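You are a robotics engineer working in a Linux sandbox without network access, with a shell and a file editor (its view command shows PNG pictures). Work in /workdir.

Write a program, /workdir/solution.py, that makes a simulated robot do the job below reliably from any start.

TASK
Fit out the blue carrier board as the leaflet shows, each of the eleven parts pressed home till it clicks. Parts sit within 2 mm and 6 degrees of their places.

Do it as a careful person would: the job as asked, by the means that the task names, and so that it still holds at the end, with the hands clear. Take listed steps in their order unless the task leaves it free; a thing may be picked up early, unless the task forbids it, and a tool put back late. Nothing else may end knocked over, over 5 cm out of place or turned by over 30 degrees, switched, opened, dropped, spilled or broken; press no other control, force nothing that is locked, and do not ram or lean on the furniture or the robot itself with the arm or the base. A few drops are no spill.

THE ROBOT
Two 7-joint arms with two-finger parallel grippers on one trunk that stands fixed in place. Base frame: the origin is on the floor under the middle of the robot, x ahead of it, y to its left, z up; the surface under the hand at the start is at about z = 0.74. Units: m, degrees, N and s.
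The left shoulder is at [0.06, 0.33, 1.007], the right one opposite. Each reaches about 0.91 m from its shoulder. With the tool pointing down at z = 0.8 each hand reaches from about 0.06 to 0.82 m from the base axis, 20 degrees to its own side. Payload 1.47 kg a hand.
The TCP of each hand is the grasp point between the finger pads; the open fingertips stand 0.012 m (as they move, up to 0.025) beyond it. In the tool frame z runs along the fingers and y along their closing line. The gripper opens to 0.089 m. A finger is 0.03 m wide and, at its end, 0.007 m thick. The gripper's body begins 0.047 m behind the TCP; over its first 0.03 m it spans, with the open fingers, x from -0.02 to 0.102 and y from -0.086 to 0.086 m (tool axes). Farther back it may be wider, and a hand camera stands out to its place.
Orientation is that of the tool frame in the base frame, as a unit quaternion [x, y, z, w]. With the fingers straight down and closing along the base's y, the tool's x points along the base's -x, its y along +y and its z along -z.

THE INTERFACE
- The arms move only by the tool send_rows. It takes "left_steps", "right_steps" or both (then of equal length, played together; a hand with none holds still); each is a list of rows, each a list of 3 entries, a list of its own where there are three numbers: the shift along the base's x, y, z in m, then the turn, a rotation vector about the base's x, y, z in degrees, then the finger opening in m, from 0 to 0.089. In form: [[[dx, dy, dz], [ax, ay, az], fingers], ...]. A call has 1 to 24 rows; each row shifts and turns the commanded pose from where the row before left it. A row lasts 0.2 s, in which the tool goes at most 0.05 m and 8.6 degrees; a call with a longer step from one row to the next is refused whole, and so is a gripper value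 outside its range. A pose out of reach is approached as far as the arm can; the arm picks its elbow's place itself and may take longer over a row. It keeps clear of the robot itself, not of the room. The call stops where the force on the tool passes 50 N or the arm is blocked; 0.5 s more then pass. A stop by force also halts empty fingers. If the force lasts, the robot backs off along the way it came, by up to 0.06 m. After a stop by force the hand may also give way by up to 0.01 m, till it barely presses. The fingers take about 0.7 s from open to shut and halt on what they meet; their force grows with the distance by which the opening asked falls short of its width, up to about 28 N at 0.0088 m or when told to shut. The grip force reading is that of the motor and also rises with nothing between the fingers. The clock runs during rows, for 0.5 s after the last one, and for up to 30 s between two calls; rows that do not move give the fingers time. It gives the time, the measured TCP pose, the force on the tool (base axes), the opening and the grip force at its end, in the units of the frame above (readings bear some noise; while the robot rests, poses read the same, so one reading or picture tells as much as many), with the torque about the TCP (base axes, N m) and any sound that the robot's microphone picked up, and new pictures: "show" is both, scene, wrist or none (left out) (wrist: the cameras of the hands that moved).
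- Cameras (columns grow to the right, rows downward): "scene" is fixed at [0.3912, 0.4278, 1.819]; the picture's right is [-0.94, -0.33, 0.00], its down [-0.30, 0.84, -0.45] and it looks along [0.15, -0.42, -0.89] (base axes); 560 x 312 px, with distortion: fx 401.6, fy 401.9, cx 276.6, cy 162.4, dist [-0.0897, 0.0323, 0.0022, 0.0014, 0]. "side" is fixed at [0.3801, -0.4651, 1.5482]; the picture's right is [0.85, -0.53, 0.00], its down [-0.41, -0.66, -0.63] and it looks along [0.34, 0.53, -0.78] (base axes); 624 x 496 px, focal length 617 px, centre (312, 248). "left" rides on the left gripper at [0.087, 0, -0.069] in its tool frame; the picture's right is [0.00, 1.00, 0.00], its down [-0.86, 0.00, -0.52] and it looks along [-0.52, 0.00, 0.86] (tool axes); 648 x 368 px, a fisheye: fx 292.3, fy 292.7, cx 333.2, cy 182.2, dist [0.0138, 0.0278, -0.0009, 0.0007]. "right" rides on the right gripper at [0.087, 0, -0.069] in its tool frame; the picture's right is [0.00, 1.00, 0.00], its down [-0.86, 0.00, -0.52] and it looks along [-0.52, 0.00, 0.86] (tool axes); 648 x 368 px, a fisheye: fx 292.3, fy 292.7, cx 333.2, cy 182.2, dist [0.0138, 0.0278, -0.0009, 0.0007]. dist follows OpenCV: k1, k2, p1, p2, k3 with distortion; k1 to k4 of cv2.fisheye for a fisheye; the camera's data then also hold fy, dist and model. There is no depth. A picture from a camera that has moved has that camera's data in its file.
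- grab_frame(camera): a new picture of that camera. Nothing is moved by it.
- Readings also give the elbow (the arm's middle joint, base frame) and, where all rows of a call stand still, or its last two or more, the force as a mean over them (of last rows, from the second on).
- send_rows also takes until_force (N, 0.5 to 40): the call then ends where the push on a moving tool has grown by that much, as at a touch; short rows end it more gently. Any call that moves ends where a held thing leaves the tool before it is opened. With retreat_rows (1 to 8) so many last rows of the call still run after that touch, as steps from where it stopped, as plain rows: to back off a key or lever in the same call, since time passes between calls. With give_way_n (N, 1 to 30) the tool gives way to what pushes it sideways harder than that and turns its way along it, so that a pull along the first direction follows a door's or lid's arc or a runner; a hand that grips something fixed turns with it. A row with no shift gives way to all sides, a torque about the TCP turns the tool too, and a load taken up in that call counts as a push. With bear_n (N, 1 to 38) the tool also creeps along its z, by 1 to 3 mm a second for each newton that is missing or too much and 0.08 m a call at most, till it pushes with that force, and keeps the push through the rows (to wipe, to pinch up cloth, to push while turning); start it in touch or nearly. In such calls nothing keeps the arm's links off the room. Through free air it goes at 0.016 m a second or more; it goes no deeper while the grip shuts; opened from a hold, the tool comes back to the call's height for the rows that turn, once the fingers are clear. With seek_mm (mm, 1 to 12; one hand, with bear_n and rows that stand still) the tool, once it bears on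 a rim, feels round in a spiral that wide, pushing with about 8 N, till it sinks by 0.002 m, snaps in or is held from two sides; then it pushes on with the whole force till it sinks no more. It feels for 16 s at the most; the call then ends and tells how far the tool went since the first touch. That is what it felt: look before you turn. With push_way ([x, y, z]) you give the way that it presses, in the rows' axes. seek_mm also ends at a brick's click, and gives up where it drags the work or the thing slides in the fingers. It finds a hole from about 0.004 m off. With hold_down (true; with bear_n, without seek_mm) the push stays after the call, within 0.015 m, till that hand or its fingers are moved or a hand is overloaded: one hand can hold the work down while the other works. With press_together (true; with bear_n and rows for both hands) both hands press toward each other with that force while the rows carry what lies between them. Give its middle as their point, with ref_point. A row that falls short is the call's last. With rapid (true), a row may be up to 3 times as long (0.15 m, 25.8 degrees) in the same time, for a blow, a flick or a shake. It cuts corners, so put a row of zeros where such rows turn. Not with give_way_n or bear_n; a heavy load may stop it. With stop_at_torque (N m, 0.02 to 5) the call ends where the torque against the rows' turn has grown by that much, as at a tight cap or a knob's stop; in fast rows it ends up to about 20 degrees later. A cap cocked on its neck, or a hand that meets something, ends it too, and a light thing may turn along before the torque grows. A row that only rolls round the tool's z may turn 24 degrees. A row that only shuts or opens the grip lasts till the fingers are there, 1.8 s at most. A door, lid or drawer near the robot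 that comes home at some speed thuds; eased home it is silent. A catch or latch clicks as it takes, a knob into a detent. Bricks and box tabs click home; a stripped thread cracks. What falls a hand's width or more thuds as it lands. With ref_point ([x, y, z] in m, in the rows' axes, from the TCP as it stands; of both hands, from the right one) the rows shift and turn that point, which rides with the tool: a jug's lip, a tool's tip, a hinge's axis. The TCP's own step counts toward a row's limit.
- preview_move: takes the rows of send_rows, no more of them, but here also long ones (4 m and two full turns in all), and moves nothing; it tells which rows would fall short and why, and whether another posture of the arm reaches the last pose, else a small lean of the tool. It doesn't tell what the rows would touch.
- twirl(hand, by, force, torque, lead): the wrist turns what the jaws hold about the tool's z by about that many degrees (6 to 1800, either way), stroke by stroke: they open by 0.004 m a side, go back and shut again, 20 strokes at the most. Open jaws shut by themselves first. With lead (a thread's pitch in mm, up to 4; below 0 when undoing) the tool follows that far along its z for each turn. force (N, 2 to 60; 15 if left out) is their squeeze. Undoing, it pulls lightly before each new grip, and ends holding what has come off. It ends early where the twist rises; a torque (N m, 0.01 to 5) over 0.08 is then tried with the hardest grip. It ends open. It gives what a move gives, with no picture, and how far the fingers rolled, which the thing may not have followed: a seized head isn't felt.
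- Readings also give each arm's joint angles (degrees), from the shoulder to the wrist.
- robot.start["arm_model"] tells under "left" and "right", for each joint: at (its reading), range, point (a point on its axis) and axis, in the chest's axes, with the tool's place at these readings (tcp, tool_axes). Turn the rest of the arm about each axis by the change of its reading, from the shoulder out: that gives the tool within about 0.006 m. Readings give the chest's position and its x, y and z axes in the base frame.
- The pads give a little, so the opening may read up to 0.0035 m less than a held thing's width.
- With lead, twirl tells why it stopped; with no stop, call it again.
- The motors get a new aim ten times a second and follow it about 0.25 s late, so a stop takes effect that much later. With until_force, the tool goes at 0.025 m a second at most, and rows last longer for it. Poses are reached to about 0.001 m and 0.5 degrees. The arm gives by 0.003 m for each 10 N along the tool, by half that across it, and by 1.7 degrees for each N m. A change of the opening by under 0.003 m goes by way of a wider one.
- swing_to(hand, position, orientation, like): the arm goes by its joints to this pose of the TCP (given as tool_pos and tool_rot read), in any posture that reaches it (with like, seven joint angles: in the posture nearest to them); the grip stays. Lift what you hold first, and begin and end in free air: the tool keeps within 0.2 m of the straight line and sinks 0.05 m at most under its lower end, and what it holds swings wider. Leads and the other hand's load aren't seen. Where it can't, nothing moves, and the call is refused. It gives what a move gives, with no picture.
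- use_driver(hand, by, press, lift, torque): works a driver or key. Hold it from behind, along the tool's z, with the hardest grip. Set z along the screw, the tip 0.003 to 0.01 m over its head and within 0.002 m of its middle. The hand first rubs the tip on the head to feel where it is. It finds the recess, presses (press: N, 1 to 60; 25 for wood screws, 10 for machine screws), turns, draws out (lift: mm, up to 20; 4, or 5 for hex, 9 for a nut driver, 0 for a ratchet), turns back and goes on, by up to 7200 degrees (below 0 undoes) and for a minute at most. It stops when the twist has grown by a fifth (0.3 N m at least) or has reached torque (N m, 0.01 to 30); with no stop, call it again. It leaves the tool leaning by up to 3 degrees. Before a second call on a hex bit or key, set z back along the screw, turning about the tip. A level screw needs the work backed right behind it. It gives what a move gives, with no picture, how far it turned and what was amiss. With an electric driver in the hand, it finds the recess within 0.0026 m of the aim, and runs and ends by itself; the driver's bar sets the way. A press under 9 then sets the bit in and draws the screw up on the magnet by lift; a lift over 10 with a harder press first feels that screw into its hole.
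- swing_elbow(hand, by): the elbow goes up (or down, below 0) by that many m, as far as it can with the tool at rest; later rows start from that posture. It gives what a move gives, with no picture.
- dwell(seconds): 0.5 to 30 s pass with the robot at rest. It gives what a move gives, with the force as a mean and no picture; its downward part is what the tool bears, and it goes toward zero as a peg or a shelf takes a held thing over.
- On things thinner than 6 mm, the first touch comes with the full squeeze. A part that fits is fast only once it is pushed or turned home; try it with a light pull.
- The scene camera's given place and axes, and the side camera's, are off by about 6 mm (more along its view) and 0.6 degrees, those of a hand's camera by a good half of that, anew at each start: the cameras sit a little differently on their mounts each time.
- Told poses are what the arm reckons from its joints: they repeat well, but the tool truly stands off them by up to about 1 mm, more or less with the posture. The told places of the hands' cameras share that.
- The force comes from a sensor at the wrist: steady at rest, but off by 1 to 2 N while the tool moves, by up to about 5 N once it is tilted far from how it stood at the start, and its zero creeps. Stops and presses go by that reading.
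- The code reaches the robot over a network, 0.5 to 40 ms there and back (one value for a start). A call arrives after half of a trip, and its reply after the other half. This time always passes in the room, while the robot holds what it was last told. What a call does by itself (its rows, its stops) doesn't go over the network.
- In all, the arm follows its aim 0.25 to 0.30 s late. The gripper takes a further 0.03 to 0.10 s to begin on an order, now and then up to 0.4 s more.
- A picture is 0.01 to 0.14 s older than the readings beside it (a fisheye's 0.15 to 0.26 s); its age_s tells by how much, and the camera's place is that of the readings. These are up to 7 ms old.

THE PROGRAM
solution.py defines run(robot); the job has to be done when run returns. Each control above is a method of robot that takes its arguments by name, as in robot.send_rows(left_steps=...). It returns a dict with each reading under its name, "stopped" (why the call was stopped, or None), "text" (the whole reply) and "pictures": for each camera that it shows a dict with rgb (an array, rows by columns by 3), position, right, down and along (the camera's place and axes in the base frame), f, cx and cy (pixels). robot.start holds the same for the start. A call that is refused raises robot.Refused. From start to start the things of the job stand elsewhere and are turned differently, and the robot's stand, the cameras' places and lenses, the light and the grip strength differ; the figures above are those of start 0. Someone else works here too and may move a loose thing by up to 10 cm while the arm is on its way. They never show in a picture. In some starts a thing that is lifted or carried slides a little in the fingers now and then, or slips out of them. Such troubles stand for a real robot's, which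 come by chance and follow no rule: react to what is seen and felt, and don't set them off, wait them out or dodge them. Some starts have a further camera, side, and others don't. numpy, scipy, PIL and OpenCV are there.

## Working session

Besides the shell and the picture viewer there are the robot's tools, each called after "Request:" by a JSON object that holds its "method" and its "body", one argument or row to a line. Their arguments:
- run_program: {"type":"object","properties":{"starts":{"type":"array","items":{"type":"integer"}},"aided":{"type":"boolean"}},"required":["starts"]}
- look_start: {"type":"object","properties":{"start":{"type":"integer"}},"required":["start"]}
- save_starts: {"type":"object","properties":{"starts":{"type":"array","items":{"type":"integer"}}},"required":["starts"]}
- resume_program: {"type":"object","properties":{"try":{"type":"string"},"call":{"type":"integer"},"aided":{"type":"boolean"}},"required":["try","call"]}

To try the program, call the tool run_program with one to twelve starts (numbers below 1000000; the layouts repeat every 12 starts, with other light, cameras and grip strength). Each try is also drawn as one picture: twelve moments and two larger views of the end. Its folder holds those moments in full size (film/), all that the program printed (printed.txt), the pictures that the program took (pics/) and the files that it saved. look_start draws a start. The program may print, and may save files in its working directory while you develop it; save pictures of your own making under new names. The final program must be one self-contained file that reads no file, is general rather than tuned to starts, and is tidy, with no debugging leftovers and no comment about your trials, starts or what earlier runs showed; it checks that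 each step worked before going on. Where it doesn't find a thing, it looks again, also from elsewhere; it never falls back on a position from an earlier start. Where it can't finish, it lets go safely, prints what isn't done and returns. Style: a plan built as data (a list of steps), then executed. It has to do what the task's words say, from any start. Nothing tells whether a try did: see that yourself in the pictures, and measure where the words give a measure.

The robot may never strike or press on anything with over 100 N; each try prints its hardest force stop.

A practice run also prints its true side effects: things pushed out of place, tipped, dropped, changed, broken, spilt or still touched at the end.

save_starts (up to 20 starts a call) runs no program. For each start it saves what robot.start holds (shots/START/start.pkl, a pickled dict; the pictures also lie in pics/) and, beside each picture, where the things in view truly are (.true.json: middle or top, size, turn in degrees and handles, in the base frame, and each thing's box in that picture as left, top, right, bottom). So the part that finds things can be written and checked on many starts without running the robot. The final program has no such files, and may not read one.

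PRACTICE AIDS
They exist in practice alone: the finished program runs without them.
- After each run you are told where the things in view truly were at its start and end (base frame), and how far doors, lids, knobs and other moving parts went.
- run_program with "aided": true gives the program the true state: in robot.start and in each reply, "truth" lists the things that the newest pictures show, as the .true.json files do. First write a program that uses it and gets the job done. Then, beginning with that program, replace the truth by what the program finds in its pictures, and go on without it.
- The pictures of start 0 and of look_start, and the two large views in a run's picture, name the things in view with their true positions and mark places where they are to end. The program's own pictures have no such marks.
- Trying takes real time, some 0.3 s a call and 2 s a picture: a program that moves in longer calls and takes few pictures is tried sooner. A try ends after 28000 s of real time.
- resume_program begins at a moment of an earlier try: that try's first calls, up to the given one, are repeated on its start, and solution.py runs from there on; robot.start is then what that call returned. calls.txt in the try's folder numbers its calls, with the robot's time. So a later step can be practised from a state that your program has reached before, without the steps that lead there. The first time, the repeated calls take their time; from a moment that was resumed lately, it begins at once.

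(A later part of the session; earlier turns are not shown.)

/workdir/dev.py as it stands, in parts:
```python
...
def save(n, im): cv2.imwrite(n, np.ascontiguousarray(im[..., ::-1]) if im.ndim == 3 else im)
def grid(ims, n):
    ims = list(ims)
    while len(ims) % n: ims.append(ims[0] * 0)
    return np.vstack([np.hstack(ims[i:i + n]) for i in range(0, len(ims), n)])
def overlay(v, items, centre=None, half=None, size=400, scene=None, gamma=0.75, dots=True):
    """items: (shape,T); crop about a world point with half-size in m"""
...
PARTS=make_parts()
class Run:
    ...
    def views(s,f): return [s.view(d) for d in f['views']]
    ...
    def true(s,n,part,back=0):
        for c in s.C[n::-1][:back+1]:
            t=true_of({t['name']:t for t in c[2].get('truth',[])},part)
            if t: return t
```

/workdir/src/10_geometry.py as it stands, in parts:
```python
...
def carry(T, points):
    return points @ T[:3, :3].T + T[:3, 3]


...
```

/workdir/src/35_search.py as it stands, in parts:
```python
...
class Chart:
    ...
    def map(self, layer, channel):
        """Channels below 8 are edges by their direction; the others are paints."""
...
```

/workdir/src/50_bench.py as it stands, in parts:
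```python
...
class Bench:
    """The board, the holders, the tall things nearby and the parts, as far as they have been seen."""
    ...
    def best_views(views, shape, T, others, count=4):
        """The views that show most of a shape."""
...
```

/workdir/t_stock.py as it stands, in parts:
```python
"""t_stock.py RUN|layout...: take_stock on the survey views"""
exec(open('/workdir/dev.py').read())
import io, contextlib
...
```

Request:
{"method": "run_program", "body": {
  "starts": [0,2],
  "aided": true
}}

```text
start 0: the program ran to its end; ended at 768 s after 584 calls; force stops 0; side effects: none; picture: runs/017_start0/film.png
truly, at the start (base frame, m): red node module middle [0.761, 0.15, 0.77], turned -89.0 degrees; yellow node module middle [0.665, 0.191, 0.77], turned -89.0 degrees; green node module middle [0.76, 0.192, 0.77], turned -89.0 degrees; orange node module middle [0.666, 0.149, 0.77], turned -89.0 degrees; clock card middle [0.717, -0.14, 0.765], turned -93.0 degrees; purple radio stick middle [0.715, -0.182, 0.767], turned -93.0 degrees; power module middle [0.793, -0.039, 0.746], turned 66.0 degrees; grey relay middle [0.691, 0.225, 0.748], turned 64.0 degrees; red fuse middle [0.482, -0.148, 0.743], turned -141.0 degrees; blue fuse middle [0.48, 0.028, 0.743], turned -51.0 degrees; copper chip cooler middle [0.454, 0.099, 0.749], turned -173.0 degrees; yellow deck middle [0.577, -0.28, 0.757], turned -93.0 degrees; green patch lead middle [0.579, 0.538, 0.743]; card holder middle [0.676, -0.159, 0.747], turned -93.0 degrees; blue patch lead middle [0.579, 0.452, 0.743]; green deck middle [0.577, -0.432, 0.757], turned -92.0 degrees
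truly, at the end (base frame, m): red node module middle [0.707, 0.07, 0.786], turned -90.0 degrees; yellow node module middle [0.707, 0.03, 0.786], turned -90.0 degrees; green node module middle [0.707, -0.01, 0.786], turned -90.0 degrees; orange node module middle [0.707, -0.05, 0.786], turned -90.0 degrees; clock card middle [0.59, -0.01, 0.78], turned -90.0 degrees; purple radio stick middle [0.59, -0.05, 0.783], turned -90.0 degrees; power module middle [0.553, 0.07, 0.782], turned -90.0 degrees; grey relay middle [0.545, 0.03, 0.78], turned -90.0 degrees; red fuse middle [0.545, -0.01, 0.776], turned -90.0 degrees; blue fuse middle [0.545, -0.05, 0.775], turned 90.0 degrees; copper chip cooler middle [0.587, 0.036, 0.771], turned 90.0 degrees; blue patch lead middle [0.579, 0.452, 0.743]; green deck middle [0.577, -0.432, 0.757], turned -92.0 degrees; green patch lead middle [0.579, 0.538, 0.743]; red patch lead middle [0.579, 0.367, 0.743]; stack base middle [0.587, -0.61, 0.75], turned -90.0 degrees
0.4  0.2 -0.   0.7  0.9  0.5]
  right grip hand_over 2.0 play 7 [ 0.5  0.3  0.7  0.1 -0.   0. ]
  width 18.3 18.4 [0.2 0.2 0. ]
  in the giving hand: 0.60 0.75 [ 0.1 -0.8 -2.1  3.5  0.2 -0. ]
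  left grip press_home 0.7 play 7 [ 0.7  0.6 -0.1 -0.   0.1 -0.1]
  width 6.0 6.1 [ 0.3  0.2 -0.1]
  face on: 0.50 0.82 [ 0.1 -0.   1.2 -0.   2.1 -0. ]
  aim: board 0.54 [ 0.1 -0.2  0.2  0.1 -0.   0. ]
     [0.4 0.8 2.6] [ 0.9  0.   7.  -0.2  0.1 -0.1] [] 6.1
     [1.2 0.6 4. ] [ 0.7  0.1  6.  -0.1 -0.2 -0.1] [] 6.1
     [0.1 0.8 7.3] [ 0.7  0.   5.5 -0.  -0.4 -0.2] [] 6.1
     [-0.4  0.  10.1] [ 0.5  0.   4.8 -0.1 -0.3  0.2] [] 6.1
     [ 0.8 -0.2 11.9] [ 0.3 -0.2  3.9  0.1 -0.3  0.2] [] 6.1
     [ 1.7 -1.7 11. ] [ 0.1  0.   1.  -0.  -0.1 -0.1] ['heard: snap'] 6.1
  blue fuse seated: 0.42 0.90 [ 0.   0.2  0.5  0.3  0.  -0.2]
fit red fuse
  [call 513 t 673 real 899]
  seen from above: 0.73 0.80 [-0.2  0.3 -0.  -1.   1.  -0.7]
  left grip hand_over 2.0 play 7 [-0.  -0.1 -0.4  0.1 -0.1  0.2]
  width 18.3 18.4 [ 0.4 -0.1  0. ]
  in the giving hand: 0.56 0.42 [-0.1  1.5 -2.3  0.3  0.  -0.1]
  right grip press_home 0.9 play 7 [ 0.6 -0.4  0.2  0.   0.3  0. ]
  width 6.0 6.5 [-0.1 -0.2 -0.2]
  face on: 0.57 0.71 [ 0.  -0.   1.  -0.  -3.3 -0. ]
  aim: board 0.63 [-0.3  0.   0.3  0.  -0.   0. ]
     [0.6 1.3 2.1] [ 0.1  0.2  6.6  0.  -0.   0.1] [] 6.1
     [0.3 0.6 4.4] [-0.2  0.5  5.5  0.  -0.  -0. ] [] 6.1
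     [1.2 1.5 6.2] [-0.3  0.4  5.   0.1 -0.1 -0. ] [] 6.1
     [0.1 0.7 9.4] [-0.4  0.2  4.6  0.  -0.3 -0. ] [] 6.1
     [ 1.   0.9 10.9] [ 0.5  0.2  3.7  0.1  0.2 -0.1] [] 6.1
     [ 1.5  0.8 12.2] [ 0.4  0.3  2.6  0.1 -0.  -0. ] [] 6.1
     [ 1.8  1.1 12.7] [ 0.1  0.5  0.3 -0.1  0.1 -0.1] ['heard: snap'] 6.1
  red fuse seated: 0.63 0.69 [ 0.   0.1 -0.6 -0.7  1.  -0.1]
check
  [call 566 t 740 real 1006]
  red module seated: 0.68 0.82 [-0.1 -0.  -1.2  0.3 -0.4 -0.1]
  yellow module seated: 0.66 0.90 [-0.3  0.5 -1.   0.5 -0.6  0. ]
  green module seated: 0.61 0.75 [-0.2  0.3 -0.7  0.1 -0.3  0.2]
  orange module seated: 0.62 0.81 [-0.4  0.4 -0.3 -0.4 -0.5  0.2]
  cooler seated: 0.65 0.84 [ 0.   0.  -0.4  0.2 -0.1  0.1]
  radio seated: 0.46 0.79 [-0.  -0.3 -0.1 -0.1 -0.3 -0.6]
  clock seated: 0.62 0.50 [ 0.  -0.1  0.1  0.7 -0.3  0. ]
  relay seated: 0.61 0.93 [ 0.1  0.  -1.1 -0.   0.1  0.4]
  power module seated: 0.57 0.69 [ 0.2  0.3 -0.5  0.2  0.3  0.3]
  blue fuse seated: 0.58 0.94 [-0.2  0.4  0.4 -0.4 -1.1 -0.1]
  red fuse seated: 0.58 0.85 [ 0.4  0.1  0.2 -0.4  2.2  0. ]

start 2: the program ran to its end; ended at 1381 s after 1044 calls; force stops 0; side effects: none; picture: runs/017_start2/film.png
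truly, at the start (base frame, m): red node module middle [0.729, 0.15, 0.77], turned -91.0 degrees; yellow node module middle [0.634, 0.193, 0.77], turned -91.0 degrees; green node module middle [0.729, 0.192, 0.77], turned -91.0 degrees; orange node module middle [0.634, 0.151, 0.77], turned -91.0 degrees; clock card middle [0.654, -0.133, 0.765], turned -92.0 degrees; purple radio stick middle [0.653, -0.175, 0.767], turned -92.0 degrees; power module middle [0.435, 0.096, 0.746], turned 41.0 degrees; grey relay middle [0.405, -0.046, 0.748], turned -118.0 degrees; red fuse middle [0.501, -0.165, 0.743], turned 87.0 degrees; blue fuse middle [0.523, 0.115, 0.745], turned -90.0 degrees; copper chip cooler middle [0.743, -0.05, 0.749], turned 156.0 degrees; yellow patch lead middle [0.53, 0.283, 0.743]; red patch lead middle [0.529, 0.367, 0.743]; yellow deck middle [0.527, -0.28, 0.757], turned -93.0 degrees; yellow patch plug middle [0.621, 0.261, 0.746], turned -90.0 degrees; card holder middle [0.613, -0.153, 0.747], turned -92.0 degrees
truly, at the end (base frame, m): red node module middle [0.657, 0.07, 0.787], turned -90.0 degrees; yellow node module middle [0.657, 0.03, 0.786], turned -90.0 degrees; green node module middle [0.657, -0.01, 0.787], turned -90.0 degrees; orange node module middle [0.657, -0.05, 0.786], turned -90.0 degrees; clock card middle [0.54, -0.01, 0.781], turned -90.0 degrees; purple radio stick middle [0.54, -0.05, 0.783], turned -90.0 degrees; power module middle [0.503, 0.07, 0.782], turned -90.0 degrees; grey relay middle [0.495, 0.03, 0.78], turned -90.0 degrees; red fuse middle [0.501, -0.165, 0.743], turned 87.0 degrees; blue fuse middle [0.404, 0.0, 0.751], turned 90.0 degrees; copper chip cooler middle [0.537, 0.036, 0.771], turned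 91.0 degrees; blue patch lead middle [0.529, 0.452, 0.743]; green deck middle [0.527, -0.432, 0.757], turned -92.0 degrees; green patch lead middle [0.529, 0.538, 0.743]; red patch lead middle [0.529, 0.367, 0.743]; stack base middle [0.537, -0.61, 0.75], turned -90.0 degrees
e on: 0.30 0.67 [ 0.5  0.   1.2 -0.  -7.3  0. ]
  aim: board 0.48 [ 0.   0.1  0.2  0.1 -0.  -0. ]
     [ 0.  -0.1  0.1] [ 0.3  0.2 -0.2 -0.5 -0.1 -0.4] [] 5.9
     [ 0.2 -0.2  2.1] [ 0.1  0.9 -2.6 -0.1  0.1 -0.4] [] 5.9
     [ 0.1 -0.1  5.1] [-0.1  1.  -2.8 -0.1  0.1 -0.4] [] 5.9
     [-0.3  0.4  9.5] [-0.3  1.1 -2.9 -0.4 -0.1 -0.4] [] 5.9
     [-0.7  0.4 11.8] [-0.2  1.  -2.9 -0.   0.2 -0.4] [] 5.9
     [ 0.6 -0.8 15.2] [-0.3  1.1 -2.9 -0.4 -0.  -0.4] [] 5.9
     [ 0.7  0.6 19.3] [-0.3  1.2 -2.9 -0.4 -0.1 -0.3] [] 5.9
     [ 0.  -0.2 22. ] [-0.2  1.1 -3.  -0.4  0.1 -0.4] [] 5.9
     [-0.7  0.4 26.2] [-0.3  1.2 -3.  -0.4 -0.  -0.4] [] 5.9
     [-0.9  1.7 30.6] [-0.2  1.1 -3.  -0.2  0.2 -0.3] [] 5.9
     [-0.4  0.1 33.8] [-0.2  1.2 -3.  -0.5  0.1 -0.3] [] 5.9
     [-0.8  0.4 36.6] [-0.2  1.  -3.  -0.   0.1 -0.4] [] 5.9
  aim: board 0.50 [-0.   0.1  0.1  0.1 -0.   0. ]
     [-0.1  0.   0.1] [ 0.7  0.3 -0.2 -0.2 -0.  -0.4] [] 5.9
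     [ 0.3 -0.1  2.4] [-0.2  1.  -2.5 -0.3 -0.  -0.4] [] 5.9
     [ 0.8 -0.5  5.7] [-0.3  1.1 -2.5 -0.4 -0.   0.2] [] 5.9
     [-0.8  0.9  9.3] [-0.3  1.1 -2.5 -0.4 -0.   0.2] [] 5.9
     [ 0.2  0.  12.6] [-0.2  1.  -2.5 -0.2  0.2 -0.1] [] 5.9
     [ 0.3 -0.4 15. ] [-0.2  1.  -2.5 -0.4  0.1 -0.1] [] 5.9
     [-0.2  0.1 19.3] [-0.3  1.1 -2.6 -0.5 -0.  -0.1] [] 5.9
     [-0.9  1.3 23.5] [-0.3  1.  -2.5 -0.2 -0.  -0.1] [] 5.9
     [ 0.  -0.1 26.8] [-0.2  1.1 -2.6 -0.5  0.1 -0.1] [] 5.9
     [-1.   0.7 31.5] [-0.2  1.  -2.6 -0.4  0.1 -0.1] [] 5.9
     [-0.6  0.5 33.9] [-0.3  1.1 -2.6 -0.5 -0.  -0.1] [] 5.9
     [ 0.8  0.3 36.7] [-0.2  1.1 -2.6 -0.5  0.1  0. ] [] 5.9
  face on: 0.30 0.71 [-0.1 -0.   0.5  0.   7.4 -0. ]
  aim: board 0.50 [ 0.1 -0.1  0.2  0.1 -0.   0. ]
     [ 0.  -0.1 -0.1] [-0.2 -0.2  0.2 -0.4 -0.1  0. ] [] 5.9
     [-0.1 -0.1  3.1] [-1.1  0.5 -1.2 -0.2  0.1 -0.1] [] 5.9
     [-0.9  0.5  6.1] [-1.3  0.  -1.4 -0.2  0.1 -0.1] [] 5.9
     [-1.3 -0.4  9.9] [-1.6  0.3 -1.6 -0.5 -0.1 -0.1] [] 5.9
     [-0.9  0.2 12.2] [-2.  -0.2 -1.8  0.1 -0.4 -0. ] [] 5.9
     [-1.7  0.3 16.6] [-2.3 -0.2 -1.9 -0.  -0.4 -0.2] [] 5.9
     [-2.2  1.1 20.8] [-2.3 -0.2 -2.   0.2 -0.2 -0.1] [] 5.9
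     [-1.3  0.4 24.1] [-2.5 -0.1 -2.  -0.  -0.5 -0.2] [] 5.9
     [-1.3  1.9 28.3] [-2.5  0.  -2.1 -0.1 -0.  -0.1] [] 5.9
     [-0.6 -0.1 31.5] [-2.8  0.2 -2.  -0.4 -0.2 -0.1] [] 5.9
     [ 0.   0.8 34.1] [-2.8  0.  -2.  -0.  -0.2 -0. ] [] 5.9
the blue fuse does not go home
Not finished: the blue fuse could not be fitted. Still to fit: blue fuse, red fuse
```

```bash
cd /workdir; grep -v '^     \[' runs/017_start2/printed.txt | cut -c1-200 | sed -n '1,400p' | grep -n -A200 "bring_out cooler" | cut -d- -f2- | head -190
```

```text
14:bring_out cooler
  [call 63 t 72 real 126]
bring_out relay
  [call 63 t 72 real 126]
bring_out power module
  [call 63 t 72 real 126]
bring_out blue fuse
  [call 63 t 72 real 126]
bring_out red fuse
  [call 63 t 72 real 130]
fit red module
  [call 63 t 72 real 130]
  seen from above: 0.74 0.70 [-0.1  0.4  0.   0.6 -0.2  0.3]
  left grip press_home 0.4 play 7 [ 0.1  0.2  0.5 -0.1 -0.1  0.1]
  width 8.0 8.4 [ 0.1 -0.1 -0.1]
  aim: board 0.62 [ 0.   0.1  0.1 -0.  -0.  -0. ]
  red module seated: 0.76 0.62 [ 0.   0.1 -0.8 -0.1 -1.4  0.1]
fit yellow module
  [call 97 t 142 real 202]
  seen from above: 0.67 0.38 [ 0.5 -0.1 -0.  -0.1 -1.2 -0.1]
  left grip press_home 0.4 play 7 [-0.1  0.2 -0.3 -0.1 -0.  -0. ]
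  width 8.0 8.4 [ 0.  -0.2 -0.1]
  aim: board 0.56 [-0.1  0.2  0.3 -0.  -0.  -0. ]
  yellow module seated: 0.78 0.50 [ 0.1 -0.  -1.6  0.3 -1.3  0.1]
fit green module
  [call 129 t 179 real 254]
  seen from above: 0.75 0.53 [-0.5  0.2  0.   0.3 -0.   0. ]
  left grip press_home 0.4 play 7 [-0.1 -0.3 -0.1  0.   0.1 -0.2]
  width 8.0 8.4 [-0.3 -0.3 -0.4]
  aim: board 0.56 [ 0.   0.2  0.3  0.  -0.  -0.1]
  green module seated: 0.68 0.54 [-0.   0.1  0.2 -0.3 -0.2  0.1]
fit orange module
  [call 157 t 211 real 296]
  seen from above: 0.67 0.47 [ 0.3 -0.3 -0.  -0.  -0.9 -0.2]
  left grip press_home 0.5 play 7 [-0.1  0.1 -0.2  0.1  0.1  0.2]
  width 8.0 8.4 [ 0.  -0.1 -0.1]
  aim: board 0.47 [ 0.4  0.2  0.3  0.1 -0.  -0. ]
  orange module seated: 0.72 0.66 [ 0.  -0.1  0.1  0.2 -0.9  0.2]
fit cooler
  [call 188 t 246 real 335]
  seen from above: 0.56 0.70 [-0.5 -1.2 -0.1 -0.   0.5  3.8]
  right grip press_home 0.8 play 7 [ 0.1 -0.1 -0.3  0.1  0.2 -0. ]
  width 30.0 30.0 [-0.2  0.2 -0.2]
  aim: board 0.68 [0.3 0.2 0.1 0.  0.  0. ]
  cooler seated: 0.69 0.64 [ 0.1 -0.  -0.3 -0.1  0.3  0.3]
fit radio
  [call 224 t 292 real 384]
  seen from above: 0.79 0.56 [-0.4 -0.2  0.  -0.4 -0.1  0.1]
  right grip press_home 0.4 play 7 [ 0.1 -0.3 -0.4  0.   0.1 -0.1]
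  width 7.7 8.1 [ 0.1  0.  -0.2]
  aim: board 0.69 [-0.2  0.1  0.1  0.1 -0.  -0.1]
  radio seated: 0.76 0.60 [-0.1 -0.5  1.4 -0.  -0.8 -0.2]
fit clock
  [call 256 t 330 real 426]
  seen from above: 0.66 0.28 [-0.2 -0.5  0.  -0.7 -0.   0.4]
  right grip press_home 0.4 play 7 [ 0.5 -0.9 -0.  -0.1  0.1  0.1]
  width 6.8 7.3 [-0.4  0.  -0.2]
  aim: board 0.69 [-0.1 -0.1  0.2  0.  -0.  -0.1]
  clock seated: 0.66 0.45 [-0.  -0.1  0.9 -0.1  0.1  0.3]
fit relay
  [call 285 t 362 real 469]
  seen from above: 0.57 0.92 [ 0.   0.4 -0.1 -0.9  0.7 -1.4]
  left grip hand_over 0.9 play 7 [-0.2  0.2 -0.5  0.1  0.1 -0.1]
  width 22.6 23.2 [-0.3 -0.4 -0.1]
the relay slipped in the fingers
the left arm was stopped: stopped in row 1 (left hand): the held thing left the tool; the commanded pose is now the measured one
relay: 0.42 True [0.4451 0.0558 0.7472]
  seen from above: 0.64 0.94 [ 0.4 -0.3 -0.  -1.6  0.8 -0.6]
  right grip hand_over 2.9 play 2 [-0.3  0.1  0.3 -0.   0.1 -0. ]
  width 22.6 23.2 [ 0.  -0.3  0. ]
  in the giving hand: 0.60 0.35 [ 0.2 -1.8 -1.9  1.7 -0.  -0. ]
  left grip press_home 0.4 play 7 [-0.1  0.2 -0.1 -0.1  0.1 -0.2]
  width 15.6 15.7 [-0.4 -0.2 -0.1]
  face on: 0.74 0.26 [ 0.3 -0.   1.3  0.  -1.1 -0.1]
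  aim: board 0.65 [-0.   0.1  0.3  0.  -0.  -0. ]
  relay seated: 0.63 0.44 [-0.  -0.2  0.2  0.2  1.1  0. ]
fit power module
  [call 388 t 499 real 635]
  seen from above: 0.54 0.52 [-0.2 -0.1  0.  -0.  -0.4  0.1]
  right grip hand_over 0.7 play 7 [ 0.2  0.5  0.3  0.   0.  -0.2]
  width 42.0 42.0 [-0.2 -0.4 -0.3]
  in the giving hand: 0.48 0.38 [-0.1 -1.1 -1.5  3.1  0.1 -0.5]
  left grip press_home 0.4 play 7 [ 0.2 -0.1 -0.3 -0.2  0.2 -0. ]
  width 11.5 12.3 [-0.6 -0.5 -0.2]
  face on: 0.51 0.32 [-0.1 -0.   0.3 -0.   0.1 -0. ]
  aim: board 0.69 [-0.2 -0.2  0.4 -0.1 -0.   0. ]
  power module seated: 0.45 0.24 [-0.   0.1  0.7 -0.7  0.9  0.1]
fit blue fuse
  [call 445 t 571 real 748]
  seen from above: 0.52 0.13 [-0.1  0.8 -0.3  3.3  0.1 -0.7]
the blue fuse is not where it was
blue fuse: 0.37 True [0.5222 0.111  0.7424]
  seen from above: 0.53 0.15 [ 0.2  0.8 -0.3  2.9 -1.2 -0. ]
the blue fuse is not where it was
blue fuse: 0.40 True [0.5221 0.111  0.7424]
  seen from above: 0.00 0.00 0.0
the blue fuse is not where it was
blue fuse: 0.39 True [0.5221 0.1112 0.7449]
  seen from above: 0.77 0.31 [   0.    -1.2    0.1  -11.4 -174.4   41.6]
there is no room to grip the blue fuse
blue fuse: 0.42 True [0.5223 0.1111 0.745 ]
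  seen from above: 0.76 0.33 [-0.2 -1.5  0.  -6.9  4.2 -1.2]
there is no room to grip the blue fuse
blue fuse: 0.41 True [0.5223 0.111  0.7452]
  seen from above: 0.76 0.31 [   0.    -1.2    0.    -9.5 -172.9   46.4]
there is no room to grip the blue fuse
blue fuse: 0.40 True [0.5222 0.1111 0.7454]
  seen from above: 0.68 0.33 [ 0.  -1.2 -0.1 -7.5 -1.8  1.5]
  left grip put_down 5.6 play 7 [-0.2 -0.8  0.7 -0.1 -0.1 -0.1]
  width 18.3 18.5 [-2.9 -0.1  2.8]
  seen from above: 0.39 0.85 [  6.7   3.1   0.1  -4.1  -7.1 176.9]
  seen from above: 0.44 0.64 [ 0.2 -0.4 -0.   1.4 -5.2 -1.3]
  right grip hand_over 2.0 play 7 [-0.3 -0.2 -0.2  0.1 -0.1  0.2]
  width 18.3 19.3 [-0.4 -0.3 -0.3]
  in the giving hand: 0.42 0.74 [ 0.1 -0.3 -1.9  1.7  0.2  0.3]
  left grip press_home 1.6 play 7 [ 0.6 -0.1  0.5 -0.2  0.1  0.2]
  width 6.0 5.3 [-0.4 -0.9 -0.1]
  face on: 0.32 0.67 [-0.  -0.  -2.3  0.  -0.3  0. ]
  aim: board 0.54 [ 0.1  0.1  0.2  0.1 -0.   0. ]
  face on: 0.33 0.66 [ 0.4 -0.   1.   0.  -0.2 -0. ]
  aim: board 0.51 [ 0.  -0.   0.2  0.1 -0.  -0. ]
  aim: board 0.52 [-0.   0.1  0.2  0.1 -0.   0. ]
  face on: 0.31 0.63 [-0.3  0.   2.5  0.   0.3 -0. ]
  aim: board 0.50 [-0.  -0.2  0.2  0.1 -0.  -0. ]
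  aim: board 0.53 [ 0.2  0.2  0.2  0.1 -0.  -0. ]
  face on: 0.30 0.67 [-0.3  0.   3.2  0.   4.4 -0. ]
  aim: board 0.51 [ 0.3 -0.   0.3  0.1 -0.  -0. ]
the blue fuse does not go home
  aim: board 0.50 [ 0.3  0.   0.2  0.1 -0.   0.1]
  face on: 0.27 0.64 [-0.2 -0.   2.4 -0.  -0.1  0. ]
  aim: board 0.50 [ 0.2  0.1  0.1  0.1 -0.   0. ]
  aim: board 0.49 [ 0.2 -0.2  0.2  0.1 -0.  -0. ]
  face on: 0.30 0.67 [ 0.5  0.   1.2 -0.  -7.3  0. ]
  aim: board 0.48 [ 0.   0.1  0.2  0.1 -0.  -0. ]
  aim: board 0.50 [-0.   0.1  0.1  0.1 -0.   0. ]
  face on: 0.30 0.71 [-0.1 -0.   0.5  0.   7.4 -0. ]
  aim: board 0.50 [ 0.1 -0.1  0.2  0.1 -0.   0. ]
the blue fuse does not go home
Not finished: the blue fuse could not be fitted. Still to fit: blue fuse, red fuse
```

```bash
cd /workdir && grep -v '^     \[' runs/017_start0/printed.txt | cut -c1-200 | grep -v "aim: board\|width\|seated" | head -90
```

```text
survey
  [call 0 t 0 real 0]
red module: 0.54 True [0.7603 0.151  0.7536]
yellow module: 0.55 True [0.665  0.1916 0.7536]
green module: 0.46 True [0.7599 0.193  0.7536]
orange module: 0.53 True [0.6657 0.1496 0.7536]
clock: 0.32 True [ 0.7173 -0.1393  0.7536]
radio: 0.32 True [ 0.716  -0.1813  0.7536]
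power module: 0.39 True [ 0.7882 -0.0487  0.7461]
cooler: 0.48 True [0.4548 0.0996 0.7396]
relay: 0.41 True [0.6865 0.2181 0.7474]
blue fuse: 0.53 True [0.4779 0.0317 0.7426]
red fuse: 0.50 True [ 0.4856 -0.1448  0.7426]
bring_out cooler
  [call 53 t 67 real 117]
bring_out relay
  [call 53 t 67 real 117]
bring_out power module
  [call 53 t 67 real 117]
  seen from above: 0.53 0.79 [ 0.   0.6 -0.  -0.   0.9 -0.2]
  right grip put_down 1.9 play 7 [ 0.2 -0.4  0.2 -0.  -0.1  0.2]
bring_out blue fuse
  [call 69 t 122 real 174]
bring_out red fuse
  [call 69 t 122 real 174]
fit red module
  [call 69 t 122 real 174]
  seen from above: 0.69 0.68 [ 0.1 -0.  -0.   0.3 -0.   0.3]
  left grip press_home 0.6 play 7 [ 0.2  0.3 -0.1  0.1 -0.1  0.1]
fit yellow module
  [call 106 t 166 real 231]
  seen from above: 0.62 0.54 [-0.2  0.1  0.   0.3  0.  -0.3]
  left grip press_home 0.6 play 7 [-0.2 -0.1  0.3  0.   0.   0.1]
fit green module
  [call 137 t 201 real 279]
  seen from above: 0.72 0.41 [ 0.2 -0.2 -0.   0.3  0.   0.3]
  left grip press_home 0.7 play 7 [-0.8  0.9 -0.4  0.1  0.1  0.1]
fit orange module
  [call 168 t 236 real 318]
  seen from above: 0.66 0.55 [ 0.3  0.2 -0.  -0.2 -0.2  0.1]
  left grip press_home 1.0 play 7 [-0.6  0.4 -0.5 -0.1 -0.2 -0. ]
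fit cooler
  [call 199 t 273 real 359]
  seen from above: 0.83 0.95 [-0.1  0.2 -0.  -1.2 -0.3  0.2]
  right grip press_home 0.5 play 7 [-0.2 -0.   0.5 -0.2 -0.1 -0. ]
fit radio
  [call 234 t 317 real 403]
  seen from above: 0.80 0.50 [-0.9 -0.5  0.  -0.8  0.5 -0.2]
  right grip press_home 0.4 play 7 [ 0.5 -0.2  0.9 -0.1  0.2  0.1]
fit clock
  [call 264 t 351 real 446]
  seen from above: 0.62 0.33 [ 0.5 -0.5 -0.  -0.9  0.2  0.2]
  right grip press_home 0.4 play 7 [ 0.7 -0.5  0.6 -0.1  0.2 -0.3]
fit relay
  [call 294 t 384 real 489]
  seen from above: 0.57 0.78 [ 0.4  0.1 -0.  -0.9  0.7  0.3]
  left grip put_down 0.8 play 4 [ 0.3 -0.4  3.2  0.1 -0.1 -0.2]
the fingers did not get down to the relay
relay: 0.32 True [0.6871 0.218  0.7474]
  seen from above: 0.60 0.64 [-0.   0.3 -0.   0.7  1.8  1.2]
  left grip put_down 1.0 play 7 [ 0.4  0.3 -0.3 -0.   0.1 -0.1]
  seen from above: 0.60 0.96 [-0.9 -1.9 -0.4  1.4  0.7 -2.1]
  right grip hand_over 0.9 play 7 [ 0.6 -0.5 -0.3 -0.1 -0.1 -0. ]
  in the giving hand: 0.62 0.42 [ 0.  -0.9 -1.  -0.2 -0.3  0.1]
  left grip press_home 0.4 play 7 [ 0.2 -0.1 -0.2 -0.2  0.1  0.1]
  face on: 0.68 0.30 [ 0.3 -0.  -0.   0.  -0.3 -0.1]
fit power module
  [call 400 t 529 real 671]
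  seen from above: 0.66 0.71 [ 1.6  0.4 -0.2  0.  -1.9 -0.2]
  right grip hand_over 0.5 play 7 [ 0.5  0.1 -0.2  0.2 -0.1 -0.2]
  in the giving hand: 0.50 0.32 [ 0.1 -1.4 -1.9 -0.7 -0.3  0.2]
  left grip press_home 0.4 play 7 [-0.1 -0.5 -0.6  0.1  0.3 -0.3]
  face on: 0.64 0.47 [ 0.1  0.   0.4 -0.  -0.6  0.3]
fit blue fuse
  [call 458 t 602 real 785]
  seen from above: 0.72 0.79 [-0.4  0.2 -0.   0.7  0.9  0.5]
  right grip hand_over 2.0 play 7 [ 0.5  0.3  0.7  0.1 -0.   0. ]
  in the giving hand: 0.60 0.75 [ 0.1 -0.8 -2.1  3.5  0.2 -0. ]
  left grip press_home 0.7 play 7 [ 0.7  0.6 -0.1 -0.   0.1 -0.1]
  face on: 0.50 0.82 [ 0.1 -0.   1.2 -0.   2.1 -0. ]
fit red fuse
  [call 513 t 673 real 899]
  seen from above: 0.73 0.80 [-0.2  0.3 -0.  -1.   1.  -0.7]
  left grip hand_over 2.0 play 7 [-0.  -0.1 -0.4  0.1 -0.1  0.2]
  in the giving hand: 0.56 0.42 [-0.1  1.5 -2.3  0.3  0.  -0.1]
  right grip press_home 0.9 play 7 [ 0.6 -0.4  0.2  0.   0.3  0. ]
  face on: 0.57 0.71 [ 0.  -0.   1.  -0.  -3.3 -0. ]
check
  [call 566 t 740 real 1006]
```

```bash
cd /workdir && cat > t_show.py <<'E'
"""t_show.py RUN part [first last]: recorded fits of a part with overlays"""
exec(open('/workdir/dev.py').read())
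R=Run(sys.argv[1]); nm=sys.argv[2]; a,z=map(int,sys.argv[3:5]) if len(sys.argv)>3 else (0,99999); ims=[]; by={}
for f in R.F:
    if f['part']==nm and a<=f['n']<=z: by[f['n'],f['kind']]=f
for (n,kind),f in list(by.items())[:int(sys.argv[5]) if len(sys.argv)>5 else 12]:
    T=f['got'] if f['got'] is not None else f.get('T'); S=PARTS[nm].shape
    if T is None: continue
    vs=R.views(f); vs=Bench.best_views(vs,S,T,[],1) or vs[:1]; t=R.true(n,nm,3)
    for dots in (0,1):
        im=overlay(vs[0],[(S,T)],carry(T,S.middle),S.radius*1.7,260,dots=dots); cv2.putText(im,f'{n} {kind} {f["edges"]:.2f} {f.get("colour",0):.2f}' if dots else '',(4,14),0,0.5,(255,0,0),1); ims.append(im)
    print(n,kind,'up',T[2,:3].round(2),'z',T[:3,2].round(2),'mid',(carry(T,S.middle)*1e3).round(1),t and (t['centre'],t['yaw'],t.get('tilt')))
save('v/a.png',grid(ims,6))
E
python3 t_show.py 017_start2 "blue fuse" 0 700 18
```

```text
63 find up [-0.01 -0.99 -0.16] z [ 0.05  0.99 -0.16] mid [522.6 115.1 743.8] ([0.523, 0.115, 0.745], -90.0, 102)
448 approach up [-0.01 -1.    0.06] z [0.06 1.   0.06] mid [522.5 115.9 742.4] ([0.523, 0.115, 0.745], -90.0, 102)
471 find up [-0.    0.99 -0.16] z [ 0.05  0.99 -0.16] mid [522.4 115.2 744.3] ([0.523, 0.115, 0.745], -90.0, 102)
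474 approach up [-0.02  1.    0.05] z [0.05 1.   0.05] mid [522.6 116.  742.3] ([0.523, 0.115, 0.745], -90.0, 102)
497 find up [-0.   -0.99 -0.15] z [ 0.05  0.99 -0.15] mid [522.3 115.2 744.3] ([0.523, 0.115, 0.745], -90.0, 102)
503 approach up [-0. -1. -0.] z [ 0.05  1.   -0.  ] mid [522.3 115.2 742.4] ([0.523, 0.115, 0.745], -90.0, 102)
529 find up [-0.03  0.98 -0.18] z [ 0.07  0.98 -0.18] mid [522.4 115.3 744.1] ([0.523, 0.115, 0.745], -90.0, 102)
534 approach up [-0.03  0.99 -0.16] z [ 0.06  0.99 -0.16] mid [522.4 114.8 744.3] ([0.523, 0.115, 0.745], -90.0, 102)
557 find up [ 0.03 -0.98 -0.2 ] z [ 0.06  0.98 -0.2 ] mid [522.5 115.2 744.2] ([0.523, 0.115, 0.745], -90.0, 102)
562 approach up [ 0.01 -0.99 -0.17] z [ 0.06  0.98 -0.17] mid [522.5 114.3 744.4] ([0.523, 0.115, 0.745], -90.0, 102)
585 find up [ 0.01 -0.98 -0.21] z [ 0.05  0.98 -0.21] mid [522.5 115.  744.4] ([0.523, 0.115, 0.745], -90.0, 102)
590 approach up [ 0.   -0.98 -0.18] z [ 0.06  0.98 -0.18] mid [522.6 114.5 744.5] ([0.523, 0.115, 0.745], -90.0, 102)
613 find up [-0.03  0.98 -0.2 ] z [ 0.06  0.98 -0.2 ] mid [522.5 115.1 744.6] ([0.523, 0.115, 0.745], -90.0, 102)
618 approach up [-0.06  0.99 -0.14] z [ 0.05  0.99 -0.14] mid [522.5 114.7 744.8] ([0.523, 0.115, 0.745], -90.0, 102)
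635 approach up [0.03 1.   0.04] z [0.92 0.38 0.04] mid [393.9  -2.3 742.5] ([0.387, -0.006, 0.743], 22.0, 88)
640 approach up [ 0.02  1.   -0.09] z [-0.91 -0.4  -0.09] mid [393.3  -2.5 742. ] ([0.387, -0.006, 0.743], 22.0, 88)
655 hand_over up [ 0.01 -0.03  1.  ] z [ 0.01 -0.03  1.  ] mid [399.8  -2.  911.5] ([0.4, -0.002, 0.92], 90.0, 177)
663 measure up [ 0.   -0.03  1.  ] z [ 0.   -0.03  1.  ] mid [399.8  -2.3 909.3] ([0.4, -0.002, 0.92], 90.0, 179)
```

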